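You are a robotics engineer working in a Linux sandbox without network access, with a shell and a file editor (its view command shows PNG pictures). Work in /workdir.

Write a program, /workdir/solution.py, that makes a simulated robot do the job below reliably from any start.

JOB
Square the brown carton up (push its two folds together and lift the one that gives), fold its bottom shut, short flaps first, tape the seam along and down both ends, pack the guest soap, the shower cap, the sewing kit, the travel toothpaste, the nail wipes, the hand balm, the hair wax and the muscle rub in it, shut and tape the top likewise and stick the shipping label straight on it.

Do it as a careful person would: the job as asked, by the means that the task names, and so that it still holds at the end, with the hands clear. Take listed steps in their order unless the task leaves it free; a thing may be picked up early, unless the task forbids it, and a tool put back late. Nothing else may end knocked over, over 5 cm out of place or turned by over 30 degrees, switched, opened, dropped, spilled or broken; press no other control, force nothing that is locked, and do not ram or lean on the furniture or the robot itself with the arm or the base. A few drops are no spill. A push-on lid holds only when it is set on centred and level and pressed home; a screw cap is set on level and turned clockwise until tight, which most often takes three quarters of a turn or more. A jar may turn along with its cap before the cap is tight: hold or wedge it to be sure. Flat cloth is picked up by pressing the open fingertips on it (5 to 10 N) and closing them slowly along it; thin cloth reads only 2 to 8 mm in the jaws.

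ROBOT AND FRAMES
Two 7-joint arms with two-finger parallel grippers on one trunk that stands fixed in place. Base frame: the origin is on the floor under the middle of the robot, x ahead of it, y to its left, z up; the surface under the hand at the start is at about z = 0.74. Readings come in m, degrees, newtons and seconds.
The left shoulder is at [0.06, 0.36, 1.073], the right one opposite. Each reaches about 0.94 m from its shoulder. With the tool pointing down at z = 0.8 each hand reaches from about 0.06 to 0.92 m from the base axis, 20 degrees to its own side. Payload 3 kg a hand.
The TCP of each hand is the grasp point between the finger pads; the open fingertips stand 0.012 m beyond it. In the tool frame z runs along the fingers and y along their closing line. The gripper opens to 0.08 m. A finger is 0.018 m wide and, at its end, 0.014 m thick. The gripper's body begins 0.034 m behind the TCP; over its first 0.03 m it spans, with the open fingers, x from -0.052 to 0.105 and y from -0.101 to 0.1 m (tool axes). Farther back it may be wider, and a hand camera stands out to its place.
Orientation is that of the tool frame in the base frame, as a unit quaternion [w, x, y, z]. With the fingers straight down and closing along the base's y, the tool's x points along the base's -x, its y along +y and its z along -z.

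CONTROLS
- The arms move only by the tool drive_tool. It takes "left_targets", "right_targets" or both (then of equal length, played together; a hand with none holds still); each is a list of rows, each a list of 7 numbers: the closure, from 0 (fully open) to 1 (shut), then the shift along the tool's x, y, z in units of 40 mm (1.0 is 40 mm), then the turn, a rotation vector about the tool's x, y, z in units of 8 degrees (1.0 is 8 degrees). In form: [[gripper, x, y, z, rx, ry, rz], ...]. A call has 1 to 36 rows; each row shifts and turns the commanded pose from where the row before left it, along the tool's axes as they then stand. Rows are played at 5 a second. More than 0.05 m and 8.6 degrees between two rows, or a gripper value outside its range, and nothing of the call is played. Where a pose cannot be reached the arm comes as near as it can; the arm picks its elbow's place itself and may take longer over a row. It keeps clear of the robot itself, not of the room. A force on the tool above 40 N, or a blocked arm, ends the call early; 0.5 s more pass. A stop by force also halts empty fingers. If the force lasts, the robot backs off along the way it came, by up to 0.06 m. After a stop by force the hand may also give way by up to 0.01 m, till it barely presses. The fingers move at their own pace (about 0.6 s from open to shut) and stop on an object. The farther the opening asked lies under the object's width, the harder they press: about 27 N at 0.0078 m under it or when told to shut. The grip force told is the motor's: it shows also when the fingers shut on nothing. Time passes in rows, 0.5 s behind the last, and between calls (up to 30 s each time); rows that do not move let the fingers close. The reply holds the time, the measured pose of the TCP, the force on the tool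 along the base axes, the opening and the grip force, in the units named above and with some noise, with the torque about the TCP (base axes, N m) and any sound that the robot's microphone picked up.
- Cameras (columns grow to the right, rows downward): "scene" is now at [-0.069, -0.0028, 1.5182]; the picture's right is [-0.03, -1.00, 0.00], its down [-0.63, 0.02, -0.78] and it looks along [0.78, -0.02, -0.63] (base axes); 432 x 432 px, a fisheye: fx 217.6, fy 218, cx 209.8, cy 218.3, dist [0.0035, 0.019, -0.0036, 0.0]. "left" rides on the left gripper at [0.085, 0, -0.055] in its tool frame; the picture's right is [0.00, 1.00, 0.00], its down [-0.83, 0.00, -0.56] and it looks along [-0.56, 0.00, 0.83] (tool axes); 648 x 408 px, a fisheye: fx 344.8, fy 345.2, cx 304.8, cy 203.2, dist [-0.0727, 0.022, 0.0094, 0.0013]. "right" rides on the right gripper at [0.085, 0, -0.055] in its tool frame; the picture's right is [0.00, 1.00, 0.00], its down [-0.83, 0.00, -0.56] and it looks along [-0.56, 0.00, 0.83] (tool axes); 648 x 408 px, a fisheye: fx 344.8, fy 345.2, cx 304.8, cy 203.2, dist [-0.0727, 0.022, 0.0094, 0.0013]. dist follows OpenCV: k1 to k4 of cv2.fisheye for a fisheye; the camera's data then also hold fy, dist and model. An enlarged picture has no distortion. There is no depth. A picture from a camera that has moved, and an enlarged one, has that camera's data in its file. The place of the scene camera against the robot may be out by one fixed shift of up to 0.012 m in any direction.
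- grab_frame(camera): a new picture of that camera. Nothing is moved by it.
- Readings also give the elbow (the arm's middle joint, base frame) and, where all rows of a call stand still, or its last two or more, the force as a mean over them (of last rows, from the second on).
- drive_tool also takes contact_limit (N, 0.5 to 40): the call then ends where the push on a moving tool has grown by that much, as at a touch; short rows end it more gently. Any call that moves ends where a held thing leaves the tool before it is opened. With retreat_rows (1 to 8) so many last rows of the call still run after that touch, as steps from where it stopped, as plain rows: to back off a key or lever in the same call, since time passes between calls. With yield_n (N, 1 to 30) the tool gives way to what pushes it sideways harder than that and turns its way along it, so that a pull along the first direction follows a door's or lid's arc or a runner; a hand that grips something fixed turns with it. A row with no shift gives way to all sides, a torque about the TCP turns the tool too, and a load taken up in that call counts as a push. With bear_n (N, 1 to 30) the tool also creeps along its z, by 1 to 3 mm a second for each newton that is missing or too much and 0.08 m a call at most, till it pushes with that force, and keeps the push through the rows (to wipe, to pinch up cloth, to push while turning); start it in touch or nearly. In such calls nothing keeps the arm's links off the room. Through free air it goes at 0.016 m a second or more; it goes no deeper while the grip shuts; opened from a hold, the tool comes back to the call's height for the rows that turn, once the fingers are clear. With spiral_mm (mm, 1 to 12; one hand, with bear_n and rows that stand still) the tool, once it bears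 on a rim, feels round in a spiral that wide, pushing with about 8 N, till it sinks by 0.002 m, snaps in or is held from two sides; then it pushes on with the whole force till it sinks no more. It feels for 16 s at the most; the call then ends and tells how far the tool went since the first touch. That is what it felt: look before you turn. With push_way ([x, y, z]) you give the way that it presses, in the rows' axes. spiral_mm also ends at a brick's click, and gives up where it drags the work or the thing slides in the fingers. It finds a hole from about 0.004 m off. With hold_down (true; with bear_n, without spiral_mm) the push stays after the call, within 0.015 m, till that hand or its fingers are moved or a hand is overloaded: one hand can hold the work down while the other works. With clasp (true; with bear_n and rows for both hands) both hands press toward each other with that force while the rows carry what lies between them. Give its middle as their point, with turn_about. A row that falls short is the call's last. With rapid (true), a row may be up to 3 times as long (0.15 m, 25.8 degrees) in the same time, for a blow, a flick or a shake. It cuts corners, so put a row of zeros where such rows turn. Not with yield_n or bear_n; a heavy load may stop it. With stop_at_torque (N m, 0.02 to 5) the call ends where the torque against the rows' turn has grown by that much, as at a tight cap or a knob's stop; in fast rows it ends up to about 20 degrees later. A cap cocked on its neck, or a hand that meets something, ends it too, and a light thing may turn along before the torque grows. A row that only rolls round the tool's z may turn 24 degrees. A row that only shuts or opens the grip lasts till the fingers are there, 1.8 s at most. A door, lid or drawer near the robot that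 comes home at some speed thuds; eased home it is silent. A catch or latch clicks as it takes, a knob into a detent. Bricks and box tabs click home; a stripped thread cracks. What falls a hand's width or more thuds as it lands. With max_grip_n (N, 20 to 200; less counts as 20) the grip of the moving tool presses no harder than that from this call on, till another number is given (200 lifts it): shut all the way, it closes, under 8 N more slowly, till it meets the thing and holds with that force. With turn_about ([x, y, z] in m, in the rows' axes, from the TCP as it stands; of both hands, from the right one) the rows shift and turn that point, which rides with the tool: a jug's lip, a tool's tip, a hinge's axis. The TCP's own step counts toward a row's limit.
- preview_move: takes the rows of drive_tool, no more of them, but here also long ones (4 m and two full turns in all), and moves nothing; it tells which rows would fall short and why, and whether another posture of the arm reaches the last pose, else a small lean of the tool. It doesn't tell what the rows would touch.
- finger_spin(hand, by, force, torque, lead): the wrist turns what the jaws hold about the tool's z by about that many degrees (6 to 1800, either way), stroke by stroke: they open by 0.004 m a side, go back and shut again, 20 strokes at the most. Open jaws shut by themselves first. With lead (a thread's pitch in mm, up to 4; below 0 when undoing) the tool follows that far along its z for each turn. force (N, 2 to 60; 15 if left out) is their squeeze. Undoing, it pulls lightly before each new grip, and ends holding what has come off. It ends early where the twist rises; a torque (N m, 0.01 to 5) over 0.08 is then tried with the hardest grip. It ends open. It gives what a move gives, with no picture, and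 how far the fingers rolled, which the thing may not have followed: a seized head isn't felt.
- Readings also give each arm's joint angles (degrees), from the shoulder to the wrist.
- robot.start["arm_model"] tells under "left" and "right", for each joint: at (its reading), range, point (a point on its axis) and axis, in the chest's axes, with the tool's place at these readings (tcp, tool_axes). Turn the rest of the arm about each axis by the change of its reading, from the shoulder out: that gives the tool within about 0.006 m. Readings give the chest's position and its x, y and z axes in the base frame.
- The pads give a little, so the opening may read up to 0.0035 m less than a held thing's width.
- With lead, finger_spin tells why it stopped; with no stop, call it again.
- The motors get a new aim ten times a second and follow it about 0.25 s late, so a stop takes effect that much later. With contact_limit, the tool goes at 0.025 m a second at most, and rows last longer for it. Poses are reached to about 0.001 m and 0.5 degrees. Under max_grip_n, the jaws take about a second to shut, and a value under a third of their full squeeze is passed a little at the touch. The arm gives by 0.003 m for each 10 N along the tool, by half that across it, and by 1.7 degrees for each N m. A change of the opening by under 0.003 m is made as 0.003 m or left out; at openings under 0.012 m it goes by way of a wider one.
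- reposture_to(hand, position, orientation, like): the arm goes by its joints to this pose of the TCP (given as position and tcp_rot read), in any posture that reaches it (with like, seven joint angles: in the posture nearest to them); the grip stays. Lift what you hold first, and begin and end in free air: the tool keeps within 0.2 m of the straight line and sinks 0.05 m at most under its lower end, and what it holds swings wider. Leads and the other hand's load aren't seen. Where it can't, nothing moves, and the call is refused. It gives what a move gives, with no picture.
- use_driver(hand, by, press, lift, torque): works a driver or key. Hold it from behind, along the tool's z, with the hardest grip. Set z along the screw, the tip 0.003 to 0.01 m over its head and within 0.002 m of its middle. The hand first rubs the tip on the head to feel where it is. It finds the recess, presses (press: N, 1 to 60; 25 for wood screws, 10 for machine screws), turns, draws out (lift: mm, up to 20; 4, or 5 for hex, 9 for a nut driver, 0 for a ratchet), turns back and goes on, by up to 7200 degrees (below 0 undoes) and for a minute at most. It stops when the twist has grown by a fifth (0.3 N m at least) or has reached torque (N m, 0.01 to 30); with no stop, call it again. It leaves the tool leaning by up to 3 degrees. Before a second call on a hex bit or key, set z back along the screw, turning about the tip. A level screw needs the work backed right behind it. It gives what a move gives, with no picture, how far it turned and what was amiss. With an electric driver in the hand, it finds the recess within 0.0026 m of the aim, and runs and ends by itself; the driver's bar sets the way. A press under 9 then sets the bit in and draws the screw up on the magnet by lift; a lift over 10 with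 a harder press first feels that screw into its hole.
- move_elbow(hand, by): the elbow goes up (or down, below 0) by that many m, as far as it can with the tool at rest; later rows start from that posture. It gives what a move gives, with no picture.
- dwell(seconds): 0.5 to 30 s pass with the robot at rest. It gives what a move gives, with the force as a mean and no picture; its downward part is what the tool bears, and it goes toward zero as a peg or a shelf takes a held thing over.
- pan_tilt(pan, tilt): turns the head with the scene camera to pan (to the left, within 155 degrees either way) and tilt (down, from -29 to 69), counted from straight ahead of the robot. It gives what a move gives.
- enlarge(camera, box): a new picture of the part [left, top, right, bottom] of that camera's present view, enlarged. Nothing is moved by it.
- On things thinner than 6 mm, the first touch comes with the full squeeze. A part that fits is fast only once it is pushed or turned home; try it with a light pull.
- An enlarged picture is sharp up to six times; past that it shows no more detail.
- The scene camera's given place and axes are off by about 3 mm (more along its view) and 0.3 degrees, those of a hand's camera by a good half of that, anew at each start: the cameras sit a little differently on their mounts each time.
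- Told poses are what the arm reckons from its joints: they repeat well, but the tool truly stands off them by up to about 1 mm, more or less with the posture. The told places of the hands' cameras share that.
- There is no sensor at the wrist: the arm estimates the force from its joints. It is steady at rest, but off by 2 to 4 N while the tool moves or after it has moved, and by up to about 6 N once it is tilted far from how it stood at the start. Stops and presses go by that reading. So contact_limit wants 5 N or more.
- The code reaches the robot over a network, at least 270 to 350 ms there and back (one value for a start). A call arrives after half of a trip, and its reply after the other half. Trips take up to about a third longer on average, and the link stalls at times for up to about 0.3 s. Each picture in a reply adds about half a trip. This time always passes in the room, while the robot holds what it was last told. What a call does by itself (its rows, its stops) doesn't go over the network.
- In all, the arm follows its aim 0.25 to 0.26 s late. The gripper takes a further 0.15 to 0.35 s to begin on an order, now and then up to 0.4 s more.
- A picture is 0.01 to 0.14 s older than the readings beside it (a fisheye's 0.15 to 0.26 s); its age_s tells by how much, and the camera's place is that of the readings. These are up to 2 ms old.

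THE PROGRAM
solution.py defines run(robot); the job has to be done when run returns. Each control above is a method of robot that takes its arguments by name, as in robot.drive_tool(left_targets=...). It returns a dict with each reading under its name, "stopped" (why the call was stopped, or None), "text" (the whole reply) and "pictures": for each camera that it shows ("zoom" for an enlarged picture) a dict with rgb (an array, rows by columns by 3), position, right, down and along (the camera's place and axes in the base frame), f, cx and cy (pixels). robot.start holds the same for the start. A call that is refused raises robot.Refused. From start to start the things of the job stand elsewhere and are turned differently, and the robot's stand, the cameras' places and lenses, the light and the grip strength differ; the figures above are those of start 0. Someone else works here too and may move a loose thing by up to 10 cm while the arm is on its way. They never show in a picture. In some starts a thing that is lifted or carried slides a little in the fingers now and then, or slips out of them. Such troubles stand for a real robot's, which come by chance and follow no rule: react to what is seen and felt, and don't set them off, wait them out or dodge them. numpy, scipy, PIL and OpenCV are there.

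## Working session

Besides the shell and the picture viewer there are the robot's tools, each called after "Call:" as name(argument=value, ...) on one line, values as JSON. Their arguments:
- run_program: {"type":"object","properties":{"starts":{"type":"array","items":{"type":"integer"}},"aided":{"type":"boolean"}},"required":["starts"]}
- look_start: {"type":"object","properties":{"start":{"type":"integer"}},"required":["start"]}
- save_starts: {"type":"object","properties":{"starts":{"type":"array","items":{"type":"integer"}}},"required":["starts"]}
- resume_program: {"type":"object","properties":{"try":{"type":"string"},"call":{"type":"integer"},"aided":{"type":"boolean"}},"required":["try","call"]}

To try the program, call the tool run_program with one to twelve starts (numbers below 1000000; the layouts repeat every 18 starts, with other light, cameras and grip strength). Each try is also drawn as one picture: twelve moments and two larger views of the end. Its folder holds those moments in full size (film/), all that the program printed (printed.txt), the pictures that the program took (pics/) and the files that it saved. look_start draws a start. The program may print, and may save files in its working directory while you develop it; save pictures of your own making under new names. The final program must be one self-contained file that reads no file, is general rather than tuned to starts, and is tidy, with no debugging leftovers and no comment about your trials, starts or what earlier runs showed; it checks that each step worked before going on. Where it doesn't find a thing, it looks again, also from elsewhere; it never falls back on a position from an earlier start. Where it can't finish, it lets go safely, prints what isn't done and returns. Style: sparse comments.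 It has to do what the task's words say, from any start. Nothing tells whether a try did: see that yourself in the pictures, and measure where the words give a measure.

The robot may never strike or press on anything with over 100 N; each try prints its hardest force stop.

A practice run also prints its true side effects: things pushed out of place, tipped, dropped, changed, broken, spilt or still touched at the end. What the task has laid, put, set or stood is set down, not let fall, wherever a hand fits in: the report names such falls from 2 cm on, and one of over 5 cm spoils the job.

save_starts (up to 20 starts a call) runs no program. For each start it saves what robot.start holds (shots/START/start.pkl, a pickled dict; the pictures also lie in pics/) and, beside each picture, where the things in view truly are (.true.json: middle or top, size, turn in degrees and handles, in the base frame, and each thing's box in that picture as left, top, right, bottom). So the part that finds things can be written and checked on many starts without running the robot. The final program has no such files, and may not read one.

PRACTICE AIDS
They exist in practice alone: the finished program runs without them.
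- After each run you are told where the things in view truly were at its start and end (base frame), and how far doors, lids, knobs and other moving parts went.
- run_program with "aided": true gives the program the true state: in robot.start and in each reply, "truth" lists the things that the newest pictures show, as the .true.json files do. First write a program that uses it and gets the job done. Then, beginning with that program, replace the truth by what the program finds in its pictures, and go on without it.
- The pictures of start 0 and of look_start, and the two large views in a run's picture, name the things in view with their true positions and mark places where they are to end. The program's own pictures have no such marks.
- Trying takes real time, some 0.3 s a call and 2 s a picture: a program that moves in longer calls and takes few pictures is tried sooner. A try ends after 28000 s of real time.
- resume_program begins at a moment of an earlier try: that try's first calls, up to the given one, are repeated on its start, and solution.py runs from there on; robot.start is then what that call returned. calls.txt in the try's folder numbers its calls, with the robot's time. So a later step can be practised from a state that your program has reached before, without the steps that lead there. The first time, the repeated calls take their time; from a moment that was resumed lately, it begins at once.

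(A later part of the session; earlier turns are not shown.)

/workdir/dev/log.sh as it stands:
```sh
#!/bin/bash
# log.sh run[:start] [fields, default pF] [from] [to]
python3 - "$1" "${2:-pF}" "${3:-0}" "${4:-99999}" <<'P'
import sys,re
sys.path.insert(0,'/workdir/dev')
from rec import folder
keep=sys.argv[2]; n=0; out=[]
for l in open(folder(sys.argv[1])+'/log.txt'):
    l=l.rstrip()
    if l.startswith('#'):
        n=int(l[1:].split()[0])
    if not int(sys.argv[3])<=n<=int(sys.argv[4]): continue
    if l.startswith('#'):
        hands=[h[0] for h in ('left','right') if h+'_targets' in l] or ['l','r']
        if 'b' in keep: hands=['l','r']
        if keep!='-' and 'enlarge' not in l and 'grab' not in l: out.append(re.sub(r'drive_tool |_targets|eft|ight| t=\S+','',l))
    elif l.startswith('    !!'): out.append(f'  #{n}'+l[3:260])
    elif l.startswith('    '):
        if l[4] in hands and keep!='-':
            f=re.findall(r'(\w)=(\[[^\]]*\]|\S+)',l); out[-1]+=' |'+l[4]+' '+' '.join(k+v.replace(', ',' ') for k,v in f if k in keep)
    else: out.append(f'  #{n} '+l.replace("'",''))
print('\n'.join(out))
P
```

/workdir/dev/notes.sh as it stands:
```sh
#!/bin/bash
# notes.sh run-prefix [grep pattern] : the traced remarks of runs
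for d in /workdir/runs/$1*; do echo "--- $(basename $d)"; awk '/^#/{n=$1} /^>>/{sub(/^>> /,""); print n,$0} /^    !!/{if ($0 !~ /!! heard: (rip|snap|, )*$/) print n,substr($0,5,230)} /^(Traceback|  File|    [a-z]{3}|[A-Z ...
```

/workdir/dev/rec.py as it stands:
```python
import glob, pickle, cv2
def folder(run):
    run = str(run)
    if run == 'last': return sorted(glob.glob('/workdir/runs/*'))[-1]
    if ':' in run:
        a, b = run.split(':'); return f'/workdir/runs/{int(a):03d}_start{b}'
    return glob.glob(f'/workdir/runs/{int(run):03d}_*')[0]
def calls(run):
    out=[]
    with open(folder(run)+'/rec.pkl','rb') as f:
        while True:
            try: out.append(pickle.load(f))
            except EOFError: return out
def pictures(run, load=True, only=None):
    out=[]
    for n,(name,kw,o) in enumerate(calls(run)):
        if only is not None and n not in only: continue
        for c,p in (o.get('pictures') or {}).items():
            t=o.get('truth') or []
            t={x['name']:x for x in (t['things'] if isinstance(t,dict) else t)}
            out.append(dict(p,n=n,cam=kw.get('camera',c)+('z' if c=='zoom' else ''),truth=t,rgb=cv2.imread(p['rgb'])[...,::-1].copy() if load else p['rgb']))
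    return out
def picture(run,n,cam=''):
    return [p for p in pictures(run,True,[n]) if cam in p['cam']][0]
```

Call:
run_program(starts=[37,38,39,41], aided=true)

```text
start 37: the program ran to its end; ended at 1463 s after 634 calls; force stops 0; side effects: guest soap was let fall 3 cm into its place; shower cap was let fall 4 cm into its place; sewing kit was let fall 3 cm into its place; hand balm was let fall 3 cm into its place; hair wax was let fall 4 cm into its place; muscle rub was let fall 3 cm into its place; picture: runs/074_start37/film.png
truly, at the start (base frame, m): brown carton middle [0.693, -0.145, 0.742], turned -102.0 degrees; guest soap middle [0.783, 0.245, 0.753], turned 73.0 degrees; brown carton inside top [0.649, -0.136, 0.818], turned -102.0 degrees; shower cap middle [0.918, 0.187, 0.752], turned 21.0 degrees; sewing kit middle [0.901, -0.077, 0.751], turned 90.0 degrees; travel toothpaste middle [0.854, 0.038, 0.753], turned -40.0 degrees; nail wipes middle [0.757, 0.091, 0.755], turned 106.0 degrees; hand balm middle [0.657, 0.27, 0.758], turned 173.0 degrees; hair wax middle [0.552, 0.036, 0.758], turned -171.0 degrees; muscle rub middle [0.639, 0.138, 0.758], turned 149.0 degrees; shipping label middle [0.772, -0.654, 0.815], turned -67.0 degrees; brown carton back bottom flap middle [0.576, -0.274, 0.751], turned to 0.0 degrees (shut 90.0, open 0.0); brown carton right bottom flap middle [0.572, -0.309, 0.744], turned to -0.0 degrees (shut 90.0, open 0.0); brown carton back wall middle [0.663, -0.292, 0.751], turned to 178.0 degrees (shut 90.0, open 0.0); brown carton front bottom flap middle [0.606, -0.127, 0.742], turned to 0.0 degrees (shut 90.0, open 0.0); brown carton back top flap middle [0.75, -0.31, 0.751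], turned to 0.0 degrees (shut 90.0, open 0.0)
truly, at the end (base frame, m): brown carton middle [0.638, 0.075, 0.792], turned 0.0 degrees; shipping label middle [0.651, -0.037, 0.845], turned -89.0 degrees; brown carton front top flap middle [0.638, 0.037, 0.843], turned to 90.0 degrees (shut 90.0, open 0.0); brown carton back top flap middle [0.645, -0.04, 0.843], turned to 90.0 degrees (shut 90.0, open 0.0); brown carton left top flap middle [0.568, -0.001, 0.839], turned to 89.7 degrees (shut 90.0, open 0.0); brown carton back wall middle [0.645, -0.078, 0.792], turned to 92.5 degrees (shut 90.0, open 0.0); brown carton left wall middle [0.53, -0.002, 0.792], turned to 87.5 degrees (shut 90.0, open 0.0)
truly, parts that move: brown carton back bottom flap turns from 90 (shut) to 0 (open) degrees: 0 at the start, 0 to 90.3 on the way, 90 at the end; brown carton right bottom flap turns from 90 (shut) to 0 (open) degrees: -0 at the start, -0 to 162.9 on the way, 89.8 at the end; brown carton back wall turns from 90 (shut) to 0 (open) degrees: 178 at the start, 45 to 178 on the way, 92.5 at the end; brown carton front bottom flap turns from 90 (shut) to 0 (open) degrees: 0 at the start, -0.7 to 90.3 on the way, 90 at the end; brown carton back top flap turns from 90 (shut) to 0 (open) degrees: 0 at the start, -137.2 to 90.3 on the way, 90 at the end; brown carton left wall turns from 90 (shut) to 0 (open) degrees: 2 at the start, 2 to 135 on the way, 87.5 at the end; brown carton left bottom flap turns from 90 (shut) to 0 (open) degrees: 0 at the start, 0 to 162.8 on the way, 89.7 at the end; brown carton left top flap turns from 90 (shut) to 0 (open) degrees: 0 at the start, 0 to 108 on the way, 89.7 at the end

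start 38: the program ran to its end; ended at 883 s after 371 calls; force stops 0; side effects: guest soap was let fall 4 cm into its place; shower cap was let fall 4 cm into its place; hair wax was let fall 4 cm into its place; muscle rub was let fall 3 cm into its place; picture: runs/074_start38/film.png
truly, at the start (base frame, m): guest soap middle [0.647, 0.246, 0.753], turned -34.0 degrees; brown carton inside top [0.641, -0.004, 0.818], turned -102.0 degrees; shower cap middle [0.902, 0.102, 0.752], turned -12.0 degrees; sewing kit middle [0.846, -0.164, 0.751], turned -95.0 degrees; travel toothpaste middle [0.589, 0.382, 0.753], turned -54.0 degrees; nail wipes middle [0.843, 0.24, 0.755], turned 135.0 degrees; hand balm middle [0.568, 0.293, 0.758], turned -8.0 degrees; hair wax middle [0.806, 0.32, 0.758], turned -136.0 degrees; muscle rub middle [0.78, 0.158, 0.758], turned -116.0 degrees; shipping label middle [0.77, -0.518, 0.815], turned -89.0 degrees; brown carton back bottom flap middle [0.567, -0.142, 0.751], turned to 0.0 degrees (shut 90.0, open 0.0); brown carton back wall middle [0.654, -0.16, 0.751], turned to 178.0 degrees (shut 90.0, open 0.0); brown carton right bottom flap middle [0.563, -0.177, 0.744], turned to -0.0 degrees (shut 90.0, open 0.0); brown carton back top flap middle [0.741, -0.179, 0.751], turned to 0.0 degrees (shut 90.0, open 0.0); brown carton front bottom flap middle [0.598, 0.005, 0.742], turned to 0.0 degrees (shut 90.0, open 0.0); brown carton left bottom flap middle [0.609, 0.038, 0.748], turned to 0.0 degrees (shut 90.0, open 0.0)
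truly, at the end (base frame, m): brown carton middle [0.634, 0.07, 0.792], turned 0.0 degrees; shipping label middle [0.642, -0.042, 0.846], turned -89.0 degrees; brown carton back top flap middle [0.642, -0.045, 0.843], turned to 90.1 degrees (shut 90.0, open 0.0); brown carton front top flap middle [0.635, 0.032, 0.843], turned to 90.1 degrees (shut 90.0, open 0.0); brown carton left top flap middle [0.564, -0.005, 0.839], turned to 89.8 degrees (shut 90.0, open 0.0); brown carton back wall middle [0.642, -0.083, 0.792], turned to 92.5 degrees (shut 90.0, open 0.0); brown carton left wall middle [0.526, -0.007, 0.792], turned to 87.5 degrees (shut 90.0, open 0.0); red tape gun middle [0.728, -0.354, 0.769], turned -3.0 degrees
truly, parts that move: brown carton back bottom flap turns from 90 (shut) to 0 (open) degrees: 0 at the start, 0 to 90.3 on the way, 90 at the end; brown carton back wall turns from 90 (shut) to 0 (open) degrees: 178 at the start, 45 to 178 on the way, 92.5 at the end; brown carton right bottom flap turns from 90 (shut) to 0 (open) degrees: -0 at the start, -0 to 163.6 on the way, 89.8 at the end; brown carton back top flap turns from 90 (shut) to 0 (open) degrees: 0 at the start, -139.2 to 90.3 on the way, 90.1 at the end; brown carton front bottom flap turns from 90 (shut) to 0 (open) degrees: 0 at the start, -0.8 to 90.3 on the way, 90 at the end; brown carton left bottom flap turns from 90 (shut) to 0 (open) degrees: 0 at the start, 0 to 164.4 on the way, 89.7 at the end; brown carton front top flap turns from 90 (shut) to 0 (open) degrees: 0 at the start, -137.7 to 90.3 on the way, 90.1 at the end; brown carton left wall turns from 90 (shut) to 0 (open) degrees: 2 at the start, 2 to 135 on the way, 87.5 at the end

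start 39: the program ran to its end; ended at 918 s after 393 calls; force stops 0; side effects: guest soap was let fall 4 cm into its place; shower cap was let fall 2 cm into its place; sewing kit was let fall 4 cm into its place; hand balm was let fall 3 cm into its place; hair wax was let fall 4 cm into its place; muscle rub was let fall 3 cm into its place; picture: runs/074_start39/film.png
truly, at the start (base frame, m): brown carton middle [0.677, -0.001, 0.742], turned -95.0 degrees; guest soap middle [0.606, 0.204, 0.753], turned -115.0 degrees; brown carton inside top [0.632, 0.003, 0.818], turned -95.0 degrees; shower cap middle [0.878, 0.073, 0.752], turned 58.0 degrees; sewing kit middle [0.884, -0.041, 0.751], turned 152.0 degrees; travel toothpaste middle [0.682, 0.38, 0.753], turned 39.0 degrees; nail wipes middle [0.826, 0.204, 0.755], turned 12.0 degrees; hand balm middle [0.681, 0.159, 0.758], turned -55.0 degrees; hair wax middle [0.571, 0.343, 0.758], turned -143.0 degrees; muscle rub middle [0.697, 0.24, 0.758], turned -102.0 degrees; shipping label middle [0.795, -0.505, 0.815], turned -90.0 degrees; brown carton back bottom flap middle [0.574, -0.142, 0.751], turned to 0.0 degrees (shut 90.0, open 0.0); brown carton back wall middle [0.663, -0.15, 0.751], turned to 178.0 degrees (shut 90.0, open 0.0); brown carton front bottom flap middle [0.588, 0.008, 0.742], turned to 0.0 degrees (shut 90.0, open 0.0); brown carton left bottom flap middle [0.595, 0.042, 0.748], turned to 0.0 degrees (shut 90.0, open 0.0); brown carton back top flap middle [0.751, -0.158, 0.751], turned to 0.0 degrees (shut 90.0, open 0.0)
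truly, at the end (base frame, m): brown carton middle [0.631, 0.067, 0.792], turned 3.0 degrees; shipping label middle [0.645, -0.045, 0.845], turned -86.0 degrees; brown carton back top flap middle [0.644, -0.048, 0.843], turned to 90.1 degrees (shut 90.0, open 0.0); brown carton left top flap middle [0.565, -0.012, 0.839], turned to 89.8 degrees (shut 90.0, open 0.0); brown carton front top flap middle [0.633, 0.029, 0.843], turned to 90.1 degrees (shut 90.0, open 0.0); brown carton back wall middle [0.646, -0.086, 0.792], turned to 92.6 degrees (shut 90.0, open 0.0); brown carton left wall middle [0.527, -0.016, 0.792], turned to 87.4 degrees (shut 90.0, open 0.0); red tape gun middle [0.715, -0.37, 0.769], turned -1.0 degrees
truly, parts that move: brown carton back bottom flap turns from 90 (shut) to 0 (open) degrees: 0 at the start, 0 to 90.3 on the way, 90 at the end; brown carton back wall turns from 90 (shut) to 0 (open) degrees: 178 at the start, 45 to 178 on the way, 92.6 at the end; brown carton front bottom flap turns from 90 (shut) to 0 (open) degrees: 0 at the start, -0.8 to 90.3 on the way, 90 at the end; brown carton left bottom flap turns from 90 (shut) to 0 (open) degrees: 0 at the start, 0 to 164.4 on the way, 89.7 at the end; brown carton back top flap turns from 90 (shut) to 0 (open) degrees: 0 at the start, -138.3 to 90.3 on the way, 90.1 at the end; brown carton front top flap turns from 90 (shut) to 0 (open) degrees: 0 at the start, -138.7 to 90.3 on the way, 90.1 at the end; brown carton left wall turns from 90 (shut) to 0 (open) degrees: 2 at the start, 2 to 135 on the way, 87.4 at the end; brown carton left top flap turns from 90 (shut) to 0 (open) degrees: 0 at the start, 0 to 107.1 on the way, 89.8 at the end

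start 41: the program ran to its end; ended at 959 s after 421 calls; force stops 0; side effects: guest soap was let fall 4 cm into its place; shower cap was let fall 3 cm into its place; sewing kit was let fall 3 cm into its place; hand balm was let fall 3 cm into its place; hair wax was let fall 2 cm into its place; muscle rub was let fall 3 cm into its place; picture: runs/074_start41/film.png
truly, at the start (base frame, m): brown carton middle [0.666, -0.025, 0.742], turned -94.0 degrees; guest soap middle [0.62, 0.146, 0.753], turned -153.0 degrees; brown carton inside top [0.621, -0.023, 0.818], turned -94.0 degrees; shower cap middle [0.879, 0.028, 0.752], turned 168.0 degrees; sewing kit middle [0.717, 0.188, 0.751], turned 98.0 degrees; travel toothpaste middle [0.721, 0.119, 0.753], turned -10.0 degrees; nail wipes middle [0.57, 0.363, 0.755], turned 115.0 degrees; hand balm middle [0.898, 0.29, 0.758], turned 18.0 degrees; hair wax middle [0.753, 0.379, 0.758], turned 2.0 degrees; muscle rub middle [0.835, 0.356, 0.758], turned -54.0 degrees; shipping label middle [0.795, -0.505, 0.815], turned -90.0 degrees; brown carton back bottom flap middle [0.568, -0.169, 0.751], turned to 0.0 degrees (shut 90.0, open 0.0); brown carton front bottom flap middle [0.577, -0.02, 0.742], turned to 0.0 degrees (shut 90.0, open 0.0); brown carton left bottom flap middle [0.583, 0.015, 0.748], turned to 0.0 degrees (shut 90.0, open 0.0); brown carton back wall middle [0.656, -0.175, 0.751], turned to 178.0 degrees (shut 90.0, open 0.0); brown carton left wall middle [0.668, 0.01, 0.748], turned to 2.0 degrees (shut 90.0, open 0.0)
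truly, at the end (base frame, m): brown carton middle [0.634, 0.067, 0.792], turned 1.0 degrees; shipping label middle [0.643, -0.046, 0.845], turned -87.0 degrees; brown carton back top flap middle [0.644, -0.048, 0.843], turned to 90.1 degrees (shut 90.0, open 0.0); brown carton left top flap middle [0.566, -0.01, 0.839], turned to 89.8 degrees (shut 90.0, open 0.0); brown carton front top flap middle [0.635, 0.029, 0.843], turned to 90.1 degrees (shut 90.0, open 0.0); brown carton back wall middle [0.645, -0.086, 0.792], turned to 92.5 degrees (shut 90.0, open 0.0); brown carton left wall middle [0.528, -0.013, 0.792], turned to 87.5 degrees (shut 90.0, open 0.0); red tape gun middle [0.715, -0.37, 0.769], turned 1.0 degrees
truly, parts that move: brown carton back bottom flap turns from 90 (shut) to 0 (open) degrees: 0 at the start, 0 to 90.3 on the way, 90 at the end; brown carton front bottom flap turns from 90 (shut) to 0 (open) degrees: 0 at the start, -0.7 to 90.3 on the way, 90 at the end; brown carton left bottom flap turns from 90 (shut) to 0 (open) degrees: 0 at the start, 0 to 163.2 on the way, 89.7 at the end; brown carton back wall turns from 90 (shut) to 0 (open) degrees: 178 at the start, 45 to 178 on the way, 92.5 at the end; brown carton left wall turns from 90 (shut) to 0 (open) degrees: 2 at the start, 2 to 135 on the way, 87.5 at the end; brown carton back top flap turns from 90 (shut) to 0 (open) degrees: 0 at the start, -137.9 to 90.3 on the way, 90.1 at the end; brown carton front top flap turns from 90 (shut) to 0 (open) degrees: 0 at the start, -138.5 to 90.3 on the way, 90.1 at the end; brown carton left top flap turns from 90 (shut) to 0 (open) degrees: 0 at the start, 0 to 107.9 on the way, 89.8 at the end
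```

```bash
cd /workdir; dev/notes.sh 074 'TROUBLE|explains|CRASH|== (tape|stick|let_go|push)|stopped|reach|thud|END' | grep -E '^(#|-)' | cut -c1-200
```

```text
--- 074_start37
#163 == tape t=348.6
#195 TROUBLE in tape the tape does not lie in one piece
#195 == let_go t=434.5
#211 == tape t=463.9
#392 == tape t=907.3
#429 !! right hand out of reach, approached as far as the arm can: row 5 (row 5: the arm would meet the robots body; short by 0.023 m and 0.0 degrees) | heard: snap
#429 TROUBLE in tape a pose is out of reach
#429 == let_go t=993.8
#458 == tape t=1055.9
#495 !! heard: thud | stopped in row 4 (right hand): the held thing left the tool; the commanded pose is now the measured one
#495 TROUBLE in tape stopped in row 4 (right hand): the held thing left the tool; the commanded pose is now the measured one
#495 == let_go t=1146.5
#520 == tape t=1198.8
#526 !! stopped in row 2 (right hand): the force on the tool changed by as much as was asked; the commanded pose now lies on the rows line, as far along as the tool got
#531 !! stopped in row 2 (right hand): the force on the tool changed by as much as was asked; the commanded pose now lies on the rows line, as far along as the tool got
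#534 TROUBLE in take_gun the tape gun cannot be taken
#534 == let_go t=1220.9
#560 == tape t=1271.1
#599 == stick_label t=1371.9
#634 END t= 1462.2
--- 074_start38
#112 == tape t=245.9
#295 == tape t=691.1
#336 == stick_label t=793.4
#371 END t= 881.2
--- 074_start39
#130 == tape t=277.6
#316 == tape t=726.3
#357 == stick_label t=826.9
#393 END t= 917.0
--- 074_start41
#31 TROUBLE in approach the travel toothpaste is not where it was
#31 == let_go t=61.0
#146 == tape t=305.4
#216 !! stopped in row 2 (left hand): the held thing left the tool; the commanded pose is now the measured one
#216 TROUBLE in put_in stopped in row 2 (left hand): the held thing left the tool; the commanded pose is now the measured one
#216 == let_go t=477.1
#345 == tape t=765.9
#385 == stick_label t=868.3
#421 END t= 957.9
```

```bash
cd /workdir
dev/log.sh 74:37 pFw 170 195 | cut -c1-110; dev/log.sh 74:37 pFwq 418 432 | cut -c1-170; dev/log.sh 74:37 pFw 480 496 | cut -c1-130
```

```text
#170 r=10 |r p[0.6565 -0.4822 1.0124] F[1.1 -1.1 -4.1] w0.0273
  #170 >> gun none
#171 r=20 |r p[0.8133 0.0025 1.1532] F[0.3 0.6 0.5] w0.0272
#172 r=7 |r p[0.8128 0.0007 1.0479] F[1.2 0.0 0.1] w0.0272
#173 r=9 |r p[0.7863 0.001 1.0491] F[5.6 0.3 -2.1] w0.0267
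#174 r=2 |r p[0.7843 0.0002 1.0495] F[7.3 -0.8 -2.7] w0.0268
#175 r=3 |r p[0.7837 0.0004 1.0609] F[4.9 -1.1 -2.1] w0.0269
  #175 !! heard: rip
#176 r=20 |r p[0.7702 0.0013 1.1205] F[1.1 0.3 -1.1] w0.0273
  #176 !! heard: rip, rip
#177 r=4 |r p[0.77 0.0012 1.1161] F[0.9 -1.6 7.8] w0.0273
#178 r=5 |r p[0.7448 0.0009 1.1163] F[1.8 0.0 7.5] w0.0273
  #178 !! heard: rip
#179 l=15 |l p[0.6414 0.0642 0.9455] F[-0.6 -0.4 1.5] w0.05
#180 l=4 |l p[0.6414 0.064 0.9336] F[-3.1 -2.0 18.8] w0.05
#181 r=28 |r p[0.5292 0.0013 1.1176] F[1.0 -1.2 5.6] w0.0275
  #181 !! heard: rip, rip, rip, rip, rip
#182 r=36 |r p[0.3543 0.0073 1.0225] F[-3.1 0.2 0.4] w0.0275
#183 r=3 |r p[0.3458 0.0085 1.0058] F[-1.3 0.2 -1.8] w0.0275
#184 r=2 |r p[0.3464 0.008 0.999] F[-1.6 -0.3 -2.0] w0.0275
#185 r=4 |r p[0.3563 0.0077 0.9984] F[-10.7 0.3 -0.2] w0.0274
  #185 !! heard: rip
#186 r=6 |r p[0.3562 0.0078 0.9776] F[-6.8 0.1 -1.0] w0.0274
#187 r=6 |r p[0.356 0.0078 0.9595] F[-4.1 0.3 -1.0] w0.0274
#188 r=20 |r p[0.4102 0.0034 1.0336] F[-2.4 -1.3 -1.3] w0.0271
#189 r=4 |r p[0.4179 0.0038 1.0338] F[-2.2 -0.9 -1.7] w0.0269
  #189 !! heard: snap
#190 r=2 |r p[0.3883 0.0033 1.0382] F[0.3 -2.0 -1.7] w0.0269
#191 r=20 |r p[0.6547 -0.4838 1.0134] F[-0.2 -0.8 -2.1] w0.0268
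#192 r=7 |r p[0.7495 -0.4852 0.7984] F[-1.0 -1.4 -4.5] w0.0267
#193 r=6 |r p[0.751 -0.4853 0.7691] F[0.0 -1.2 -3.5] w0.0267
#194 r=4 |r p[0.7512 -0.4848 0.769] F[-0.4 -2.5 -0.9] w0.0547
#195 r=9 |r p[0.7507 -0.4847 0.9189] F[1.4 -1.9 -0.7] w0.0547
  #195 >> TROUBLE in tape the tape does not lie in one piece
  #195 >> == let_go t=434.5
#418 r=3 |r p[0.3492 0.001 0.9095] F[0.5 1.3 -2.3] w0.0274 q[28.8 5.3 12.8 161.5 152.5 69.4 -82.4]
#419 r=2 |r p[0.3488 0.0102 0.9229] F[-1.8 -0.4 -1.5] w0.0272 q[29.6 3.0 13.8 160.9 154.0 66.8 -81.1]
#420 r=5 |r p[0.3585 0.0096 0.9211] F[-8.4 0.2 -1.6] w0.0272 q[29.0 3.9 13.2 159.6 152.3 66.0 -79.8]
#421 r=4 |r p[0.3587 0.0093 0.9092] F[-6.7 0.1 -1.1] w0.0273 q[28.7 6.6 12.9 159.1 152.1 67.9 -81.3]
#422 r=3 |r p[0.3492 0.0103 0.9099] F[-2.0 1.0 -2.7] w0.0273 q[29.3 6.0 13.6 160.3 153.8 68.7 -82.7]
#423 r=3 |r p[0.3486 -0.008 0.922] F[-1.4 0.1 -3.1] w0.0273 q[28.2 1.6 12.7 163.1 151.4 68.1 -80.5]
#424 r=5 |r p[0.3591 -0.0078 0.9222] F[-5.6 -0.1 -1.1] w0.0273 q[27.5 2.4 12.1 161.7 149.7 67.3 -79.3]
#425 r=2 |r p[0.3595 -0.0079 0.9214] F[-6.8 0.2 -0.8] w0.0273 q[27.5 2.4 12.1 161.5 149.6 66.8 -79.2]
#426 r=4 |r p[0.3598 -0.0079 0.9084] F[-7.6 -0.3 0.1] w0.0273 q[27.2 5.5 11.8 160.9 149.4 68.7 -80.9]
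#427 r=3 |r p[0.3504 -0.0079 0.9096] F[-0.3 -0.6 -4.2] w0.0273 q[27.7 4.7 12.4 162.3 150.9 69.6 -82.3]
#428 r=2 |r p[0.3199 -0.0076 0.9145] F[-1.7 -0.9 -1.3] w0.0273 q[29.8 1.0 14.8 166.3 155.7 69.9 -82.8]
#429 r=18 |r p[0.3205 -0.0994 0.9862] F[-1.5 -1.1 -1.4] w0.0269 q[-94.8 50.6 111.5 172.3 134.8 29.0 -102.3]
  #429 !! right hand out of reach, approached as far as the arm can: row 5 (row 5: the arm would meet the robot's body; short by 0.023 m and 0.0 degrees) | heard: snap
  #429 >> TROUBLE in tape a pose is out of reach
  #429 >> == let_go t=993.8
#430 r=22 |r p[0.7513 -0.4793 0.7856] F[-0.4 -2.0 -6.0] w0.0268 q[-24.7 46.5 13.8 106.3 -12.1 4.6 -26.0]
#431 r=4 |r p[0.7516 -0.4796 0.7718] F[-1.2 -2.7 4.7] w0.0268 q[-25.2 48.6 14.1 105.2 -12.2 3.8 -26.5]
#432 r=4 |r p[0.7517 -0.4796 0.7715] F[-0.1 -0.3 -1.3] w0.0418 q[-25.2 48.7 14.2 105.2 -12.1 3.8 -26.6]
#480 r=2 |r p[0.352 -0.0065 0.9268] F[-2.4 0.9 -0.6] w0.0272
#481 r=5 |r p[0.3612 -0.0065 0.926] F[-10.8 0.8 -2.2] w0.0274
#482 r=2 |r p[0.3608 -0.0062 0.9255] F[-8.8 0.1 -2.7] w0.0274
#483 r=4 |r p[0.3612 -0.0064 0.9133] F[-5.9 1.2 -0.3] w0.0274
#484 r=3 |r p[0.351 -0.0062 0.9135] F[0.6 1.6 -1.3] w0.0273
#485 r=2 |r p[0.3504 0.0029 0.926] F[-2.5 -0.4 -3.7] w0.0273
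#486 r=5 |r p[0.3605 0.0032 0.9257] F[-9.7 -0.8 -0.8] w0.0272
  #486 !! heard: rip
#487 r=4 |r p[0.3605 0.003 0.9124] F[-9.2 -1.6 -1.4] w0.0273
  #487 !! heard: rip
#488 r=6 |r p[0.3604 0.0026 0.8947] F[-8.4 -1.9 0.9] w0.0273
  #488 !! heard: rip
#489 r=20 |r p[0.4157 0.0093 0.9675] F[-1.5 0.5 -1.9] w0.0272
#490 r=4 |r p[0.4232 0.0093 0.9674] F[-3.2 -0.5 -1.6] w0.0272
#491 r=3 |r p[0.4251 0.0091 0.968] F[-3.8 -1.4 -0.6] w0.0272
#492 r=3 |r p[0.4261 0.0093 0.9682] F[-6.2 -0.9 -1.1] w0.0272
  #492 !! heard: snap
#493 r=2 |r p[0.3971 0.0089 0.9734] F[-1.1 -0.9 -1.7] w0.0272
#494 r=19 |r p[0.6551 -0.4735 0.9685] F[-0.5 0.5 -4.8] w0.0269
#495 r=6 |r p[0.7504 -0.4775 0.8531] F[-0.5 -0.5 -1.5] w0.0
  #495 !! heard: thud | stopped in row 4 (right hand): the held thing left the tool; the commanded pose is now the measured one
  #495 >> TROUBLE in tape stopped in row 4 (right hand): the held thing left the tool; the commanded pose is now the measured one
  #495 >> == let_go t=1146.5
#496 l=1 r=1 |l p[0.6444 0.0691 0.8695] F[0.6 -0.4 0.7] w0.0579 |r p[0.7501 -0.4776 0.8632] F[-0.4 -0.6 -1.8] w0.0
```

```bash
cd /workdir; ls; wc -l src/*.py
```

```text
__pycache__
dev
pics
runs
shots
solution.py
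src
start0
  133 src/a_base.py
   47 src/b_shapes.py
  175 src/c_see.py
  142 src/d_find.py
  117 src/e_arms.py
   94 src/f_plan.py
  117 src/g_poses.py
  715 src/h_job.py
   26 src/z_run.py
 1566 total
```

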